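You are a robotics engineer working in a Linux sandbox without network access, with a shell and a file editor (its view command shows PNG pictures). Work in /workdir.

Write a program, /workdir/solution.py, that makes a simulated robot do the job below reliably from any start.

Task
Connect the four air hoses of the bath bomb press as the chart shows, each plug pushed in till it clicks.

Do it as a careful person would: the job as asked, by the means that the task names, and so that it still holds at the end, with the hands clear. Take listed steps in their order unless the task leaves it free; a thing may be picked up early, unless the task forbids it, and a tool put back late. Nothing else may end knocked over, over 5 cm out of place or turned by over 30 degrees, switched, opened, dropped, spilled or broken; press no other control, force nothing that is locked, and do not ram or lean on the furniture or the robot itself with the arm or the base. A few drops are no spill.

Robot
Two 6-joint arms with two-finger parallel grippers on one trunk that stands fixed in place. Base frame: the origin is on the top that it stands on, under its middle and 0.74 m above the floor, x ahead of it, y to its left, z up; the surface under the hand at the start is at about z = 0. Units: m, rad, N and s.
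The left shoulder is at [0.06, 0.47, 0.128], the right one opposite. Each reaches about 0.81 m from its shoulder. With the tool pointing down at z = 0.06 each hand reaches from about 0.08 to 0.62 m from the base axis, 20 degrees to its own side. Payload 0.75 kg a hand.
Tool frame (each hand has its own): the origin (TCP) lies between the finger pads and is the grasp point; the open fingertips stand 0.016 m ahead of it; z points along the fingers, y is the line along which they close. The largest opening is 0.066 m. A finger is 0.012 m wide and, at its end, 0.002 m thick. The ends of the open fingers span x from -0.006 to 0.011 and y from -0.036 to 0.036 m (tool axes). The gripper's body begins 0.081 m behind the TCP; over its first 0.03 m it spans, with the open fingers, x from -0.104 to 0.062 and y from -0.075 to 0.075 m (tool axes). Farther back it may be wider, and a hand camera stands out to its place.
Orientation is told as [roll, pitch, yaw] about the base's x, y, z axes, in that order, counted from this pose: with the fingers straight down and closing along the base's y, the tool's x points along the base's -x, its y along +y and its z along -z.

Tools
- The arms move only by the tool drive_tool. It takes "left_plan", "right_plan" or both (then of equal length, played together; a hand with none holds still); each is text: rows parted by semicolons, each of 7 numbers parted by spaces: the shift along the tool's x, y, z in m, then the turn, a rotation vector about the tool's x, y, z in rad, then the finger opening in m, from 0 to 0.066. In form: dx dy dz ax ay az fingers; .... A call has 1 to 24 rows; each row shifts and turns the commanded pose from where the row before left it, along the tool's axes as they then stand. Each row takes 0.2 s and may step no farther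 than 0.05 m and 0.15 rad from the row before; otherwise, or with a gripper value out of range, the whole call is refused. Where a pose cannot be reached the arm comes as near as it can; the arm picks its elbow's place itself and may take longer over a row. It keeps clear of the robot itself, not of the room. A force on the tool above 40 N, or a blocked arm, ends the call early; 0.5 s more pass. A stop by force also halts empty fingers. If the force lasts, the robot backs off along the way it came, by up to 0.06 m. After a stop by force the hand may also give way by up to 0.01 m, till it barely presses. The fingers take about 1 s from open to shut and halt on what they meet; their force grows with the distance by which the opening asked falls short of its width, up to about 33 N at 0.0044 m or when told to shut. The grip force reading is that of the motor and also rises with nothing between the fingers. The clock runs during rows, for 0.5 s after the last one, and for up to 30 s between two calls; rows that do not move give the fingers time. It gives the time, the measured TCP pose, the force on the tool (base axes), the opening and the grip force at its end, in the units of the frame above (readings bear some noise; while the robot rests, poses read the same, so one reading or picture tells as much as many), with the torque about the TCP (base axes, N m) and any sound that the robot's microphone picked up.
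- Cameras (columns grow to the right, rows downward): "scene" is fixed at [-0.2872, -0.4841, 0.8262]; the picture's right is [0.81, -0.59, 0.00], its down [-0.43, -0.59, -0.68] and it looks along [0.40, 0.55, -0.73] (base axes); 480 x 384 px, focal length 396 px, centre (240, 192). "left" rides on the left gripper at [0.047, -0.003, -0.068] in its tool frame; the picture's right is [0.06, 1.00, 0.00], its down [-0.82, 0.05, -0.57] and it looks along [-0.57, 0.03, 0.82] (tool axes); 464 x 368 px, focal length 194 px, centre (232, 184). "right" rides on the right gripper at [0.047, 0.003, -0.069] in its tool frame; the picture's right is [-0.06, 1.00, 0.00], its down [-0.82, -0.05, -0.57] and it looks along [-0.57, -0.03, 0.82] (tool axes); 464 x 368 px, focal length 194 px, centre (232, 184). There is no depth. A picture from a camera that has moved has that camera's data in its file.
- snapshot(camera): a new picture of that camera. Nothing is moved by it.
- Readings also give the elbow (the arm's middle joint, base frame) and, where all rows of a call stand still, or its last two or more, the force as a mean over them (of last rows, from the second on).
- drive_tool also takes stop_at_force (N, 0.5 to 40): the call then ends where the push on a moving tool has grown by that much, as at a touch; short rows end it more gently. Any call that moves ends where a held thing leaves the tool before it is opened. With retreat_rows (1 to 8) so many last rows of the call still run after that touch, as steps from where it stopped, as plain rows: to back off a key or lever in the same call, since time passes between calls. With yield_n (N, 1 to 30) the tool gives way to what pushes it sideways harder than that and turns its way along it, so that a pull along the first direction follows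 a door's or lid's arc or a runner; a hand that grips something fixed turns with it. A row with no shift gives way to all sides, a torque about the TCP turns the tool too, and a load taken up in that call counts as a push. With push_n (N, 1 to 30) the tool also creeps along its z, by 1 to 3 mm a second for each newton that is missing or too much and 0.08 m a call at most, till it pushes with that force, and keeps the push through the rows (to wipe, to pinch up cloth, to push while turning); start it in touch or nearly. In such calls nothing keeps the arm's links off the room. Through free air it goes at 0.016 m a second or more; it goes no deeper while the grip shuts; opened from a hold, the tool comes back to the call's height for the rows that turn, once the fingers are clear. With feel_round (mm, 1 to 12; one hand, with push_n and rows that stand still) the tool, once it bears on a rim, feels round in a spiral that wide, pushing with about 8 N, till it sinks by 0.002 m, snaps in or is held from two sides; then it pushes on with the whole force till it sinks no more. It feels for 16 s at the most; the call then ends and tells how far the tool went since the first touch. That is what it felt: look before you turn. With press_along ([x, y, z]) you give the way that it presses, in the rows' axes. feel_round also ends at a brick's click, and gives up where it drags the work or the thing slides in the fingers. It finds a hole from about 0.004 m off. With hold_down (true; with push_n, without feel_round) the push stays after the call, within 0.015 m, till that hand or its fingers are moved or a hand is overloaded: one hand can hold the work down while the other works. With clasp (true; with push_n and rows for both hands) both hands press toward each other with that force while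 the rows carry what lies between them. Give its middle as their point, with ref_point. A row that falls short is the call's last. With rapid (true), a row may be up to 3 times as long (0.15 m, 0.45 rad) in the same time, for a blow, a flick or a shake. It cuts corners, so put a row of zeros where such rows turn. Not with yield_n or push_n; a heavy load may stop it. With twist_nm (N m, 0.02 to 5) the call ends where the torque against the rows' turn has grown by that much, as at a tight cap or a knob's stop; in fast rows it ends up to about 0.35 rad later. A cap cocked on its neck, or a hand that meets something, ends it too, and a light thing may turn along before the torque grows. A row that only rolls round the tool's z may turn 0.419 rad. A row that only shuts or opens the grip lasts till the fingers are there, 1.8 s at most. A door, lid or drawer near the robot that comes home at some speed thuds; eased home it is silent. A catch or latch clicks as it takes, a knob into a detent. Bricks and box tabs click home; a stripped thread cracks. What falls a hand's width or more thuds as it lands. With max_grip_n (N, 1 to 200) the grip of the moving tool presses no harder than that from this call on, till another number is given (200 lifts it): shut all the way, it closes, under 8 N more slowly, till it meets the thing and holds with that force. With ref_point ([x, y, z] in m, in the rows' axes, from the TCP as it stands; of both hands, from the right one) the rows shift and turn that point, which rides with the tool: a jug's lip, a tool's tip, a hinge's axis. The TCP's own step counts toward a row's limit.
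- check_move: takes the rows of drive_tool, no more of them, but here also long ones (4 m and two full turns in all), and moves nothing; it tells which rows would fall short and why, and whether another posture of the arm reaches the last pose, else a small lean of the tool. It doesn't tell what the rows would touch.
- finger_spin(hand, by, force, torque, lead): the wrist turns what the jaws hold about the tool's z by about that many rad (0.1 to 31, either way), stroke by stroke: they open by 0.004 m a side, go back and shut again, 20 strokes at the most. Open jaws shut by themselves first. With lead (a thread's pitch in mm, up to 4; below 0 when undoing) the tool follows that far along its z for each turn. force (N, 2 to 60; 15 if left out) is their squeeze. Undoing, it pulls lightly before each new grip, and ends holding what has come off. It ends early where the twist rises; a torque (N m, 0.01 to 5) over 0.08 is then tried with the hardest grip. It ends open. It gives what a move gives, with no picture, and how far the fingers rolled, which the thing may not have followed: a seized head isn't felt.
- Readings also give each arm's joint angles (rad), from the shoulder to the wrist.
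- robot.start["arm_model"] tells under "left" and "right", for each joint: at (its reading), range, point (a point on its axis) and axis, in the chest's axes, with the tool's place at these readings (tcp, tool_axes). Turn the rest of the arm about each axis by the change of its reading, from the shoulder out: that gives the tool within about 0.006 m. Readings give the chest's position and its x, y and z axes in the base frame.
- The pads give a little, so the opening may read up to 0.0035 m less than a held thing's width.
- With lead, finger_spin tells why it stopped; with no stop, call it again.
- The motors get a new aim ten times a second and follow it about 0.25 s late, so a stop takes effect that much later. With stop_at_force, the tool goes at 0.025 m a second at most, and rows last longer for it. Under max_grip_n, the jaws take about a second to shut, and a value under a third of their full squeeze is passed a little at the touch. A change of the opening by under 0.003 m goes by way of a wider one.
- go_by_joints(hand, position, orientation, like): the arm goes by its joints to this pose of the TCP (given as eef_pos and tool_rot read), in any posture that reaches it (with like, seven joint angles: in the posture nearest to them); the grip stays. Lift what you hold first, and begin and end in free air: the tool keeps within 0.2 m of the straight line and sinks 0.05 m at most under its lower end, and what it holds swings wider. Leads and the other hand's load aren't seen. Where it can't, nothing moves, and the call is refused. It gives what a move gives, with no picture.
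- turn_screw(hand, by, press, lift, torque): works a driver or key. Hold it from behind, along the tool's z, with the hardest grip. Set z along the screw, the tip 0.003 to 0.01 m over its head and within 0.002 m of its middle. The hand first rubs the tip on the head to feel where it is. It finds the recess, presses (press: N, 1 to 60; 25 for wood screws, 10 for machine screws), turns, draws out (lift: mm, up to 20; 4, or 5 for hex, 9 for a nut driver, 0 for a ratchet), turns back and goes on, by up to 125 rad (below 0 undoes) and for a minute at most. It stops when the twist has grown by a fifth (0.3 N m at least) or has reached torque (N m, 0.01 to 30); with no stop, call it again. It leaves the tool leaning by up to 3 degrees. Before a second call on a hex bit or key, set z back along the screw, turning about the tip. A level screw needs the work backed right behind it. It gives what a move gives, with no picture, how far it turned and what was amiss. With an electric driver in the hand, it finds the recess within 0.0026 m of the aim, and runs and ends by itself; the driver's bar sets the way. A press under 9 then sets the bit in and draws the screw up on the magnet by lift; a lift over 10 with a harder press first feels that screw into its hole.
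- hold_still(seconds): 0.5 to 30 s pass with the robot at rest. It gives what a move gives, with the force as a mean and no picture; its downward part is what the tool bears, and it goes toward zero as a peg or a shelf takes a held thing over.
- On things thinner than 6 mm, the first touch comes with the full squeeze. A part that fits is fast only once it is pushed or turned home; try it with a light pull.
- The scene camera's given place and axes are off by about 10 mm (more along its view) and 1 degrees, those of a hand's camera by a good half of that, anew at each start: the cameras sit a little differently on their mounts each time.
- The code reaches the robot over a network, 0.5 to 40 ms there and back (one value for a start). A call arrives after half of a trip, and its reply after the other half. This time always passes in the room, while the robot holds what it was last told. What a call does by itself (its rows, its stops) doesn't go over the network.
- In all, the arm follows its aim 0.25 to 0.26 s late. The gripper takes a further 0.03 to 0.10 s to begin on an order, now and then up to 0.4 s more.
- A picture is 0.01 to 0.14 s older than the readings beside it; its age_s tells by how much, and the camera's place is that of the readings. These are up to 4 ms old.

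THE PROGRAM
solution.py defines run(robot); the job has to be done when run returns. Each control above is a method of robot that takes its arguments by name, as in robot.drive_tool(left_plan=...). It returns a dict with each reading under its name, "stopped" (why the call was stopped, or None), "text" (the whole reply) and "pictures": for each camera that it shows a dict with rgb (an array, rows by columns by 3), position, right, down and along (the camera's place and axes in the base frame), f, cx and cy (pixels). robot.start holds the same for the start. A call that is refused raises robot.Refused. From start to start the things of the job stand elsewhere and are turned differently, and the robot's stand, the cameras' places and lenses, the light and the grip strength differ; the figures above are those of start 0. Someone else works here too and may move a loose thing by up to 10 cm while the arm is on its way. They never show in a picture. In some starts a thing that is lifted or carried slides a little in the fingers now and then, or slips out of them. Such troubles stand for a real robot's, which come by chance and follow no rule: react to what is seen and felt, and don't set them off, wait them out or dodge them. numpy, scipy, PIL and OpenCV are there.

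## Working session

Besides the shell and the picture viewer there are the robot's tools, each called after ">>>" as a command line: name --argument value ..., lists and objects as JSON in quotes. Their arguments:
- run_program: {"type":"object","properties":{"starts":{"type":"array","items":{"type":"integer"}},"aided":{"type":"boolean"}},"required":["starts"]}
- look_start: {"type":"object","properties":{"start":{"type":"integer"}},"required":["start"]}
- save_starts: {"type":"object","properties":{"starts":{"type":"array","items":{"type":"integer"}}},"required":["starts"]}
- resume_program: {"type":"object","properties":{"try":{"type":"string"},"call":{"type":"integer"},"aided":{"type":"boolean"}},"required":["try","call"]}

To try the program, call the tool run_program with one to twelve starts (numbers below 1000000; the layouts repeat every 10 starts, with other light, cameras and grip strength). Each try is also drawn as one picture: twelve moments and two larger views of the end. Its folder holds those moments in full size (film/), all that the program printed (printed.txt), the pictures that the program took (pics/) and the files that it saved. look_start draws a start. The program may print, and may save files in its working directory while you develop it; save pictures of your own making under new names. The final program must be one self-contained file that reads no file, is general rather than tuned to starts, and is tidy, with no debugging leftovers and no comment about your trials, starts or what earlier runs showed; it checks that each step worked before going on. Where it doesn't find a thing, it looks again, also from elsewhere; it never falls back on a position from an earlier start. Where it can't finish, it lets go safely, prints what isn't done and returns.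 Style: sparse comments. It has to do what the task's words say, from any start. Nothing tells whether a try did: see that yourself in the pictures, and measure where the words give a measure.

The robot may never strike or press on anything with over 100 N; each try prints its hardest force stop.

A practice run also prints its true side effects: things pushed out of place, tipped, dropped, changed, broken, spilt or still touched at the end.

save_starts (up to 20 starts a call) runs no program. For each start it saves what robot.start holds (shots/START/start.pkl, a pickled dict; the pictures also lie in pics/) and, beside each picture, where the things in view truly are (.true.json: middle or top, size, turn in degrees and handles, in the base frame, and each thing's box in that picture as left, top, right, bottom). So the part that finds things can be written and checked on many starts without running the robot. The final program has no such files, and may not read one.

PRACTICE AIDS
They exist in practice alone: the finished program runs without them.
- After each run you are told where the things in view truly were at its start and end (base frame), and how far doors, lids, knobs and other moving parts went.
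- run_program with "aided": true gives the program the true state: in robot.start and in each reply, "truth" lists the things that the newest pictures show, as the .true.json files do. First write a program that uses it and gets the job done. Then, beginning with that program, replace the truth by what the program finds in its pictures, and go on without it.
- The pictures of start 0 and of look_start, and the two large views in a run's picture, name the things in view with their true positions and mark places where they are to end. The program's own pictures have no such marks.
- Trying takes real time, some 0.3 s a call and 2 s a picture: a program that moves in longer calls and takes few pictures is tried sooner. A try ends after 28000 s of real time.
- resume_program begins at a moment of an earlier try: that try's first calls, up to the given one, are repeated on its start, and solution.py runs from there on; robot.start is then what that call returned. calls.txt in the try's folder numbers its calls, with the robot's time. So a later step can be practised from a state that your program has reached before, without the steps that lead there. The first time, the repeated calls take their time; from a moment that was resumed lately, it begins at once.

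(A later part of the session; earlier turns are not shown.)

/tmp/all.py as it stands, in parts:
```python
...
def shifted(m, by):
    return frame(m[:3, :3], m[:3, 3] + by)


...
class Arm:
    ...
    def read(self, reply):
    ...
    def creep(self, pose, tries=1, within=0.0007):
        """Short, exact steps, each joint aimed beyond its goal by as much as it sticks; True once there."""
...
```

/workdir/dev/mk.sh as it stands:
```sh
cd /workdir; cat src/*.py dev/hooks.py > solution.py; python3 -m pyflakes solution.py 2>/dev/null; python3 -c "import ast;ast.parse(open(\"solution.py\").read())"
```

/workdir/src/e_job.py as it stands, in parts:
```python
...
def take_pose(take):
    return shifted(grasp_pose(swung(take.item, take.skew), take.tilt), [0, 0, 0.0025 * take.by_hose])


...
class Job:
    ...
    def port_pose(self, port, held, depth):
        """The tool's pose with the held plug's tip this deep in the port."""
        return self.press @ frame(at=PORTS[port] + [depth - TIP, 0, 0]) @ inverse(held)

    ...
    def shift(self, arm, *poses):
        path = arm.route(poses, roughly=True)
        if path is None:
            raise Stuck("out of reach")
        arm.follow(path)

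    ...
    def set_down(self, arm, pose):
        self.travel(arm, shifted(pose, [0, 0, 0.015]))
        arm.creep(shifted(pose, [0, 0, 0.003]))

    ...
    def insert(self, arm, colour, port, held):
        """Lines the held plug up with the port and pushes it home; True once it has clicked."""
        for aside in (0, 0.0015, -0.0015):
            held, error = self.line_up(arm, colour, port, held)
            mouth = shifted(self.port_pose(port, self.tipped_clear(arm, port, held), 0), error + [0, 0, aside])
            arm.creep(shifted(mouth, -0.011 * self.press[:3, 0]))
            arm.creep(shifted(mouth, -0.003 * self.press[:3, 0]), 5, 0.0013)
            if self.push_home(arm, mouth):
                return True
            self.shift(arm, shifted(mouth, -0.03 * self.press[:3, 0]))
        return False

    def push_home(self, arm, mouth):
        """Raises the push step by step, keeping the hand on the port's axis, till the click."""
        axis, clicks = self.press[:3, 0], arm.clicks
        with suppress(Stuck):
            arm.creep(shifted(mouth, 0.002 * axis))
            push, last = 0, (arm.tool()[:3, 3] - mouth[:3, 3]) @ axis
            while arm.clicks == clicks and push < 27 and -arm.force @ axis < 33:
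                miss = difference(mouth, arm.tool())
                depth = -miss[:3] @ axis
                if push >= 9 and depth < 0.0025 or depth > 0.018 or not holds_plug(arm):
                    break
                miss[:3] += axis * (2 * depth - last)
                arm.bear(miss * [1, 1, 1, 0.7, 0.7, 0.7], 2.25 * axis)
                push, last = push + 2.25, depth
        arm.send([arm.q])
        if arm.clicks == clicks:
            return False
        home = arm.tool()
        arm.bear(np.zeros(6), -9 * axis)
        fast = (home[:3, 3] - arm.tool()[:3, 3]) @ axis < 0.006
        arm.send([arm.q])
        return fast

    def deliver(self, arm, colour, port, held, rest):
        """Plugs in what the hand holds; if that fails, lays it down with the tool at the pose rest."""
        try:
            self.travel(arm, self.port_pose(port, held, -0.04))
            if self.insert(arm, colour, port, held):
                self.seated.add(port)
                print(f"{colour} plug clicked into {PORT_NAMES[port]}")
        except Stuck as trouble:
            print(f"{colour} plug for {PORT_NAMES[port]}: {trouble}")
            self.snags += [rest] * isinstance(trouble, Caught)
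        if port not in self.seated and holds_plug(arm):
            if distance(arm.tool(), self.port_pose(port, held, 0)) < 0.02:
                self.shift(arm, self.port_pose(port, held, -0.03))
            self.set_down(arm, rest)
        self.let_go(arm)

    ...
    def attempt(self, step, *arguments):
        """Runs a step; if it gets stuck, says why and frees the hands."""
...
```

```bash
cd /workdir; tail -c +28700 src/e_job.py; cat dev/hooks.py; cat dev/sum.py; cat dev/seg.sh
```

```text
grasp, [-0.09, 0, BARREL_R - PORTS[port, 2]]))

    def connect(self, colour):
        """One attempt at one plug of this colour."""
        plugs = self.find(colour)
        if not plugs:
            raise Stuck("no loose plug was seen")
        hoses = [self.see_hose(colour, plug) for plug in plugs]
        pins = [self.pinned(colour, plug, hose) for plug, hose in zip(plugs, hoses)]
        if self.searches % 5 and any(pin is not None and self.draw_out(colour, hose, pin) for hose, pin in zip(hoses, pins)):
            return
        choice = self.choose(colour, plugs, pins, 5.5)
        if choice is None and (self.lay_aside(colour, plugs) or any(self.draw_out(colour, hose, 0) for hose in hoses)):
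            return
        choice = choice or self.choose(colour, plugs, pins, np.inf)
        if choice is None:
            raise Stuck("no plug is within reach")
        take, port = choice
        held = self.pick(colour, take)
        if held is None:
            return self.let_go(take.arm)
        self.deliver(take.arm, colour, port, held, take_pose(take))
        if port not in self.seated:
            self.check_port(colour, port)
        if port in self.seated:
            self.lying[colour], self.searches = [plug for plug in plugs if plug.pose is not take.item], 0

    def attempt(self, step, *arguments):
        """Runs a step; if it gets stuck, says why and frees the hands."""
        try:
            step(*arguments)
        except Stuck as trouble:
            print(*arguments[:1], "stuck:", trouble)
            for arm in self.arms:
                with suppress(Stuck):
                    low = frame(arm.tool()[:3, :3], [*arm.tool()[:2, 3], 0.025])
                    if arm.opening == 0 and arm.gap > 0.0005 and (inverse(self.press) @ low)[0, 3] < -0.05:
                        self.shift(arm, low)
                with suppress(Stuck):
                    if arm.opening == 0 or arm.tool()[2, 3] < TRAVEL_Z - 0.02:
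                        self.let_go(arm)

    def work(self):
        """Connects hose after hose, looks all ports over, and goes back to what is missing."""
        for _ in range(3):
            for colour, _ in itertools.product(CHART, range(8)):
                if self.free_ports(colour):
                    self.attempt(self.connect, colour)
            for colour, port in sorted(((c, k) for c in CHART for k in CHART[c]), key=lambda pair: pair[1]):
                self.attempt(self.check_port, colour, port)
            if len(self.seated) == len(PORTS):
                return


def run(robot):
    job = Job(robot)
    for _ in range(2):
        if job.press is None:
            job.attempt(job.survey)
    if job.press is not None:
        job.work()
    for arm in job.arms:
        job.attempt(lambda: job.park(arm))
    missing = [f"{colour} plug in {PORT_NAMES[port]}" for colour in CHART for port in job.free_ports(colour)]
    print("Not done: " + ", ".join(missing) if missing else "All four hoses are connected.")

import pickle,traceback,time
LOGF=open('log.txt','w'); SH=[]; DATA=[]; G={'truth':[],'t':0,'n':0}
np.set_printoptions(precision=1,suppress=True,linewidth=200)
def log(*a): print('%d'%G['n'],*a,file=LOGF,flush=True)
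def e6(a,b): return difference(a,b)*[1e3,1e3,1e3,57.3,57.3,57.3]
def pp(p): return None if p is None else '(%.1f %.1f %.1f y%.0f p%.1f)'%(*p[:3,3]*1e3,np.arctan2(p[1,0],p[0,0])/DEG,np.arcsin(p[2,0])/DEG)
def ph(p): return None if p is None else '(x%.1f y%.1f z%.1f tilt%.1f yaw%.1f)'%(*p[:3,3]*1e3,np.arcsin(p[2,0])/DEG,np.arcsin(p[1,0])/DEG)
def tr(c): return [(*[int(round(v*1e3)) for v in t['centre']],int((t['yaw']+270)%360-180),t['tilt']) for t in G['truth'] if t['name']==c+' hose plug']
class Spy:
    def __init__(s,r): s.r=r;s.start=r.start;s.Refused=r.Refused
    def __getattr__(s,n):
        def f(**k):
            r=getattr(s.r,n)(**k);G['n']+=1
            if n=='snapshot' and 'truth' in r: G['truth']=r['truth']
            if k.get('stop_at_force'): log('    guarded %.0f'%k['stop_at_force'],r['t'],[r[h+'_contact_force'] for h in HANDS if h+'_plan' in k])
            if r.get('heard'): log('HEARD',r['heard'])
            if r.get('stopped'): log('STOPPED',r['stopped'])
            for h in HANDS:
                if r.get(h+' hand would fall short'): log('  short',h,r[h+' hand would fall short'][-130:])
            return r
        return f
def wrap(cls,name,after=None,before=None):
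    f=getattr(cls,name) if cls else globals()[name]
    def g(*a,**k):
        if before: before(*a,**k)
        r=f(*a,**k)
        if after: after(r,*a,**k)
        return r
    setattr(cls,name,g) if cls else globals().__setitem__(name,g)
def kept(s,arm):
    J=G['job'];SH.append(dict(tag='%d %s'%(G['n'],traceback.extract_stack()[-3].name[:9]),rgb=s.rgb.astype(np.float16),q=s.q,hand=arm.hand,cam=s.camera(),tool=s.tool(),mount=arm.mount,gap=s.gap,P=J.press,focal=s.focal,centre=s.centre,truth=G['truth'],colour=G.get('colour'),seated=set(J.seated)));s.rec=SH[-1];s.idx=len(SH)-1
wrap(Arm,'look',kept)
def fitted(r,views,colour,guess,*a,in_hand=False,**k):
    s=views[-1][0];s.rec['plug']=s.tool()@r[0] if in_hand else r[0];s.rec['guess']=guess;s.rec['in_hand']=in_hand
    if k.get('start') is None or not in_hand: log('  fit #%d'%s.idx,ph(r[0])+' from '+ph(guess)+' '+pp(s.rec['plug']) if in_hand else pp(r[0]),'%.2f'%r[1],tr(colour))
wrap(None,'fit_plug',fitted)
wrap(Job,'__init__',lambda r,s,*a:G.update(job=s))
wrap(Job,'survey',lambda r,s:log('press',pp(s.press),[a.offsets[:6]/DEG for a in s.arms],[a.offsets[6:9]*1e3 for a in s.arms],{c:['%.2f'%x+pp(p) for x,p,_ in v] for c,v in s.lying.items()}))
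wrap(Job,'find',lambda r,s,c:log('find #%d'%(len(SH)-1),c,['%.2f'%x+pp(p) for x,p,_ in s.lying[c]],tr(c)),lambda s,c:G.update(colour=c))
wrap(Job,'choose',lambda r,s,*a:log('choose',r and (r[0].arm.hand,pp(r[0].item),r[0].skew,r[1])))
wrap(Job,'pick',lambda r,s,c,t:log('pick',ph(r),t.arm.gap,t.arm.force),lambda s,c,t:log('take',t.arm.hand,pp(t.item),t.skew,t.tilt,'hose' if t.by_hose else 'plug','%.1f'%t.cost))
def roomed(r,shot,*a):
    if traceback.extract_stack()[-3].name.startswith('pick'): log('  room %.2f'%r[0],r[1][:2,3]*1e3,'%.1f'%(r[2]*1e3))
wrap(None,'finger_room',roomed)
wrap(Job,'set_down',lambda r,s,arm,p:log('set down',pp(p@frame(np.diag([-1,1,-1]))),arm.gap))
wrap(Job,'check_port',lambda r,s,c,k:log('checked',k,k in s.seated),lambda s,c,k:G.update(colour=c))
wrap(Job,'lay_aside',None,lambda *a:log('LAY ASIDE'))
wrap(Job,'draw_out',lambda r,*a:log('drawn',r),lambda *a:log('DRAW OUT'))
wrap(Job,'pinned',lambda r,s,c,p,ps:log('  pinned',r,len(ps),pp(p.pose)))
wrap(Job,'tipped_clear',lambda r,s,a,p,h:log('  held',ph(h),'LEANT %.0f'%(np.linalg.norm(difference(r,h)[3:])/DEG) if np.abs(r-h).max()>1e-4 else ''))
def settled(r,shot,paint,guess,aside):
    if aside>.004: log('  hose #%d %.2f'%(shot.idx,r[0]),pp(r[1]))
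wrap(None,'settle_on_hose',settled)
wrap(Job,'see_port',lambda r,s,*a:log('  port',None if r is None else r*1e3))
wrap(Job,'insert',lambda r,s,*a:log('insert',r))
def pushing(s,arm,mouth): G['mouth']=mouth;log('  at mouth',e6(arm.tool(),mouth))
wrap(Job,'push_home',lambda r,*a:log('  pushed',r),pushing)
wrap(Arm,'bear',lambda r,s,m,f:log('    bear',e6(s.tool(),G.get('mouth',s.tool())),s.force))
wrap(Arm,'send',lambda r,s,aims,**k:DATA.append((s.hand,traceback.extract_stack()[-3].name,s.aim.copy(),s.q.copy(),s.force)))
wrap(Arm,'creep',lambda r,s,p,*a:log('    creep',e6(s.tool(),p),s.force))
_print=print
_run=run
def run(robot):
    global print
    def print(*a,**k):
        if k: return _print(*a,**k)
        log('PRINT',*a)
    t0=time.process_time()
    try: _run(Spy(robot))
    except Exception: log(traceback.format_exc());_print('CRASH')
    finally:
        pickle.dump(SH,open('shots.pkl','wb'));pickle.dump(DATA,open('data.pkl','wb'));_print('seated',len(G['job'].seated),'cpu %.0f'%(time.process_time()-t0))
import sys,glob,re
for d in sorted(glob.glob(f'/workdir/runs/{sys.argv[1]}_*'),key=lambda d:int(d.split('start')[1])):
    o=''
    for l in open(d+'/log.txt'):
        n,_,t=l.strip().partition(' ');t=t.strip()
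        if t.startswith('find'): o+=' | %s %s'%(n,t.split()[2][:3])
        elif t.startswith('choose'):
            m=re.match(r"choose \('(\w)\w+', '\((\S+) (\S+) \S+ y(\S+) .*', (.*), (.*)\)",t)
            o+=' %s(%.0f,%.0f,%s)s%s>%s'%(m[1].upper(),float(m[2]),float(m[3]),m[4],m[5],m[6]) if m else ' none'
        elif t.startswith('pick None'): o+=' PICKFAIL('+t.split()[2]+')'
        elif t.startswith('take') and 'hose' in t: o+=' HOSE'+t.split()[1][0]
        elif t.startswith('checked') and 'False' in t: o+=' EMPTY'+t.split()[1]
        elif 'LEANT' in t: o+=' LEANT'+t.split()[-1]
        elif t=='port None': o+=' NOPORT'
        elif t.startswith('pushed False'): o+=' PUSHFAIL'
        elif t.startswith('insert'): o+=' ok' if 'True' in t else ' INSFAIL'
        elif t.startswith('LAY') or t.startswith('DRAW') or t=='drawn False' or (t.startswith('PRINT') and 'clicked' not in t and 'All four' not in t) or (t.startswith('HEARD') and 'snap' not in t) or 'Error' in t: o+=' ['+t.replace('stopped in ','').replace('PRINT ','').replace('the force on the tool changed by as much as was asked','GUARD').split('; the comm')[0][:100]+']'
    print(d.split('/')[-1],o,'\n')
# seg.sh RUN from to
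awk -v a=$2 -v b=$3 '$1>=a && $1<=b' /workdir/runs/$1/log.txt | grep -v -e "  short" | cut -c1-${4:-210}
```

View /workdir/start0/pics/000_scene.png

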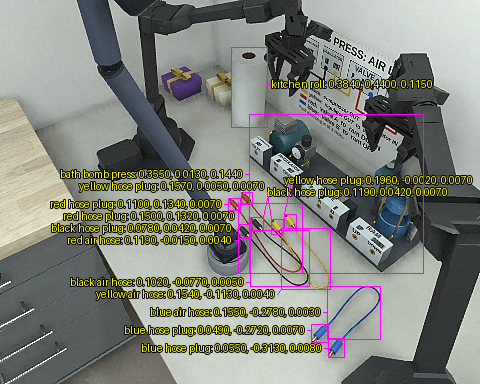

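```bash
cd /workdir; rm -rf src_v3; cp -r src src_v3; python3 - <<'E'
import re
p='src/e_job.py'; s=open(p).read()
def rep(a,b,n=1):
    global s
    assert s.count(a)==n,(a,s.count(a)); s=s.replace(a,b)
rep("""            self.shift(arm, shifted(mouth, -0.03 * self.press[:3, 0]))
        return False
""","""            self.back_out(arm, port, held)
        return False

    def back_out(self, arm, port, held):
        for depth in (-0.004, -0.03):
            arm.creep(self.port_pose(port, held, depth), 2, 0.006)
""")
rep("push < 27 and -arm.force @ axis < 33","push < 36 and -arm.force @ axis < 33")
rep("def deliver(self, arm, colour, port, held, rest):","def deliver(self, colour, arm, port, held, rest):")
rep("""                self.shift(arm, self.port_pose(port, held, -0.03))
            self.set_down(arm, rest)""","""                self.back_out(arm, port, held)
            self.set_down(arm, rest)""")
rep("""            self.shift(arm, self.port_pose(port, held, -0.03))
            self.deliver(arm, colour, port, held,""","""            self.back_out(arm, port, held)
            self.deliver(colour, arm, port, held,""")
rep("""        self.deliver(take.arm, colour, port, held, take_pose(take))
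""","""        self.attempt(self.deliver, colour, take.arm, port, held, take_pose(take))
""")
open(p,'w').write(s)
E
bash dev/mk.sh; bash dev/seg.sh 021_start10 60 125 | head -90; ls shots/3/pics
```

```text
60 find #19 black ['0.88(76.5 40.5 7.4 y90 p0.0)', '0.95(117.0 39.0 7.4 y90 p0.0)'] [(78, 42, 7, 91, 90), (119, 42, 7, 90, 90)]
60   pinned None 11 (76.5 40.5 7.4 y90 p0.0)
60   pinned None 13 (117.0 39.0 7.4 y90 p0.0)
78 choose ('left', '(117.0 39.0 7.4 y90 p0.0)', 20, 1)
78 take left (117.0 39.0 7.4 y90 p0.0) 20 25 plug 6.2
81   fit #20 (115.2 41.3 5.6 y90 p0.3) 0.75 [(78, 42, 7, 91, 90), (119, 42, 7, 90, 90)]
81   room 0.96 [-5.6 -1.2] 32.3
83     creep [-0.4  0.1 -3.6  0.2 -0.1 -0.1] [ 1.9 -9.9 -1. ]
84   fit #21 (115.2 41.0 6.4 y90 p1.0) 0.69 [(78, 42, 7, 91, 90), (119, 42, 7, 90, 90)]
85     creep [ 0.2  1.6 -0.5  0.1 -0.2  0.2] [-1.1  0.8  1.6]
86   fit #22 (115.1 41.1 6.4 y90 p1.2) 0.66 [(78, 42, 7, 91, 90), (119, 42, 7, 90, 90)]
87     creep [-0.3  0.6  0.8  0.2  0.1 -0. ] [-2.  10.4  0.9]
88 pick (x-0.7 y-0.0 z15.9 tilt23.9 yaw-0.0) 0.0137 [0.4 1.9 3.1]
89     guarded 28 107.2 [[4.6, -7.5, 0.3]]
90     guarded 28 112.7 [[0.5, -1.1, 3.4]]
91     creep [ 1.4  0.8 -0.3 -0.1  0.3  0.4] [-2.7  7.1  1.5]
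92   fit #23 (x-3.3 y0.0 z15.7 tilt25.8 yaw-0.4) from (x-0.7 y-0.0 z15.9 tilt23.9 yaw-0.0) (222.7 145.5 44.3 y2 p-2.2) 1.00 [(226, 147, 44, 1, 89)]
92   port [ 1.2  0.1 -0.6]
92   held (x-3.3 y0.0 z15.7 tilt25.8 yaw-0.4) 
93     creep [-0.2 -0.   0.7 -0.   0.1 -0. ] [-0.7  6.7  0.8]
94     creep [ 1.  -0.7  0.1 -0.   0.1  0.2] [-2.8  6.5  0.2]
94   at mouth [-2.  -0.8  0.1 -0.   0.1  0.2]
95     creep [-0.6 -0.3 -0.2 -0.   0.1  0. ] [-3.8  7.  -1. ]
96     bear [ 2.8 -0.  -0.4 -0.2  0.2  0.1] [-4.2  1.6  1.7]
97     bear [ 3.4 -0.4 -0.3 -0.2  0.   0.1] [-6.3  5.   0. ]
98     bear [ 5.7  0.1 -0.1 -0.1 -0.1 -0.1] [-6.7  3.2 -2.5]
99     bear [ 6.6  0.1 -0.3  0.  -0.2 -0.4] [-9.6  0.9 -1.4]
100     bear [ 7.7  0.1 -0.2 -0.1 -0.1 -0.3] [-12.1  -0.4  -3.5]
101     bear [ 8.   0.1 -0.1 -0.1 -0.1 -0.2] [-14.    1.1  -5.8]
102 HEARD snap
102     bear [11.9  0.4  0.5 -0.3 -0.1  0.2] [-13.4  -1.7  -6.4]
104     bear [11.8  0.4  0.5 -0.4 -0.2  0.3] [12.  -5.6 -1.2]
105   pushed True
105 insert True
105 PRINT black plug clicked into regulator IN
000_left.json
000_left.png
000_left.true.json
000_right.json
000_right.png
000_right.true.json
000_scene.json
000_scene.png
000_scene.true.json
```

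```bash
cd /workdir; python3 - <<'E'
import cv2,numpy as np,pickle,glob
ims=[]
for k in range(10):
    import json
    d=pickle.load(open(f'shots/{k+10}/start.pkl','rb'))
    im=d['pictures']['scene']['rgb'][10:170,250:450]
    ims.append(cv2.resize(im,None,fx=2,fy=2,interpolation=cv2.INTER_CUBIC))
cv2.imwrite('dev/a.png',np.vstack([np.hstack(ims[:5]),np.hstack(ims[5:])])[...,::-1])
E
```

```text
(no output)
```

View /workdir/dev/a.png

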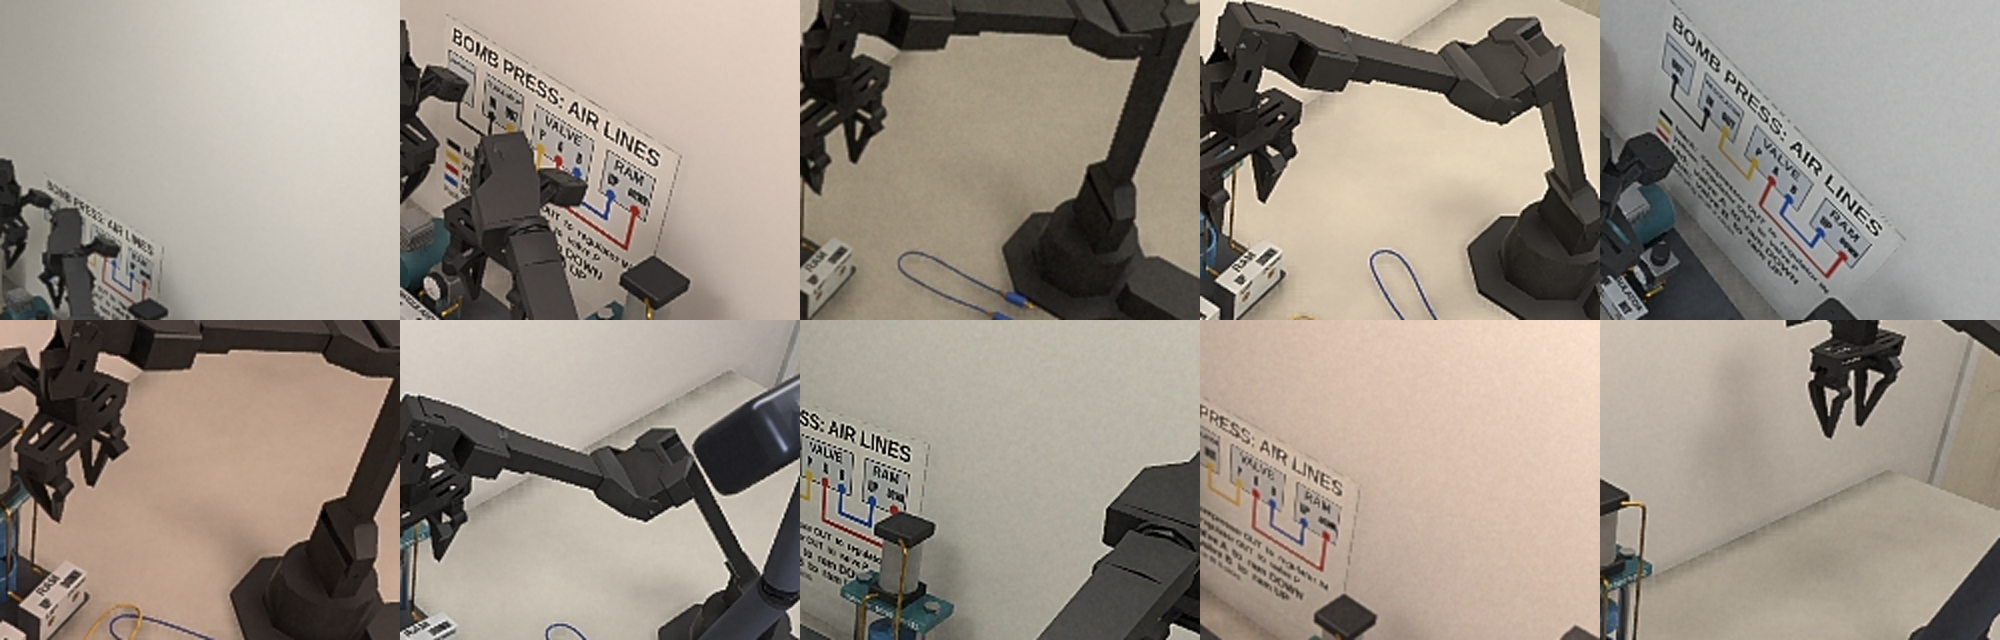

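```bash
cd /workdir; python3 - <<'E'
import cv2,numpy as np,pickle,glob
ims=[]
for k in range(20,30):
    S=pickle.load(open(f'runs/019_start{k}/shots.pkl','rb'))
    s=S[2]
    im=np.clip(s['rgb'].astype(np.float32)*200,0,255).astype(np.uint8)
    s2=S[0]
    im=np.clip(s2['rgb'].astype(np.float32)*200,0,255).astype(np.uint8)
    ims.append(im[:200,60:460])
cv2.imwrite('dev/a.png',np.vstack([np.hstack(ims[:5]),np.hstack(ims[5:])])[...,::-1])
E
ls runs/ | head -20; ls runs/001*/pics | head -40
```

```text
002_start1
003_start0
004_start0
004_start2
005_start1
005_start3
006_start2
007_start10
007_start15
007_start7
008_start2
009_start6
010_start6
011_start6
012_start6
013_start6
014_start6
015_start0
015_start1
015_start2ls: cannot access 'runs/001*/pics': No such file or directory
```

View /workdir/dev/a.png

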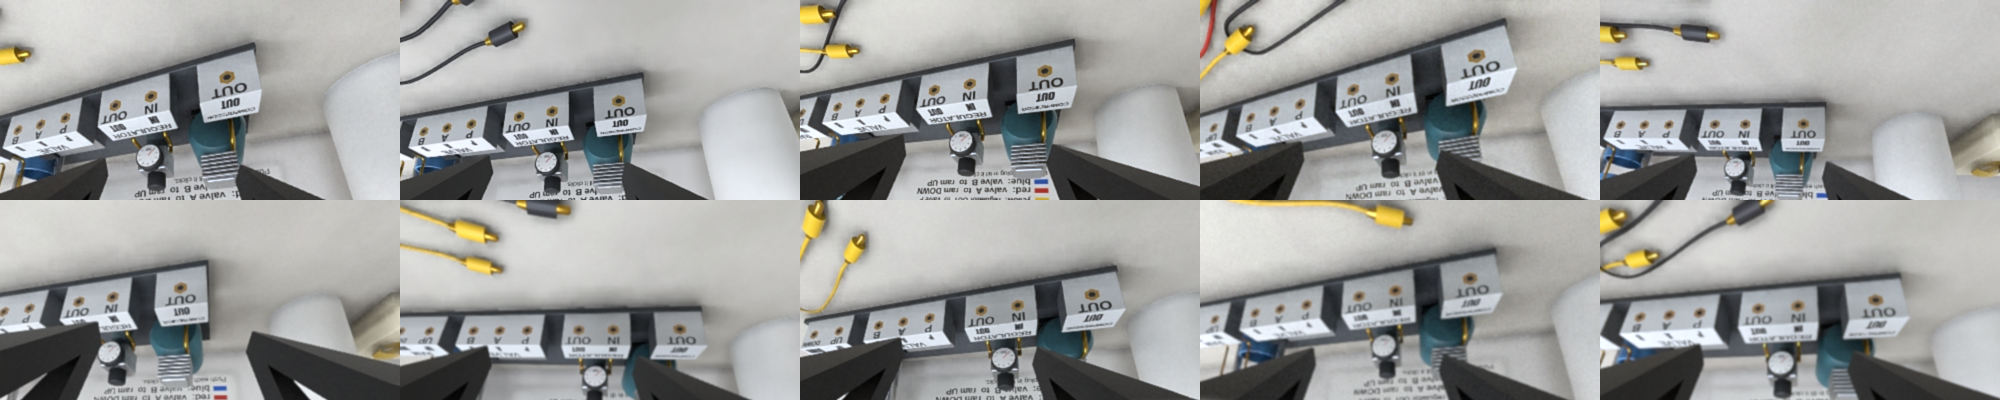

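```bash
cd /workdir; ls runs/019_start20 runs/019_start20/film; python3 - <<'E'
import cv2,numpy as np,pickle,glob
ims=[]
for k in range(10):
    best=None
    for s in (k,k+10):
        d=pickle.load(open(f'shots/{s}/start.pkl','rb'))
        ims.append(d['pictures']['scene']['rgb'])
ims=[i[:260] for i in ims]
cv2.imwrite('dev/a.png',np.vstack([np.hstack([i[:,140:460] for i in ims[5*r:5*r+5]]) for r in range(4)])[...,::-1])
E
```

```text
runs/019_start20:
calls.txt
data.pkl
film
film.png
log.txt
pics
printed.txt
shots.pkl
solution.py

runs/019_start20/film:
00_0s.png
01_25s.png
02_56s.png
03_86s.png
04_111s.png
05_138s.png
06_177s.png
07_221s.png
08_274s.png
09_361s.png
10_450s.png
11_537s.png
```

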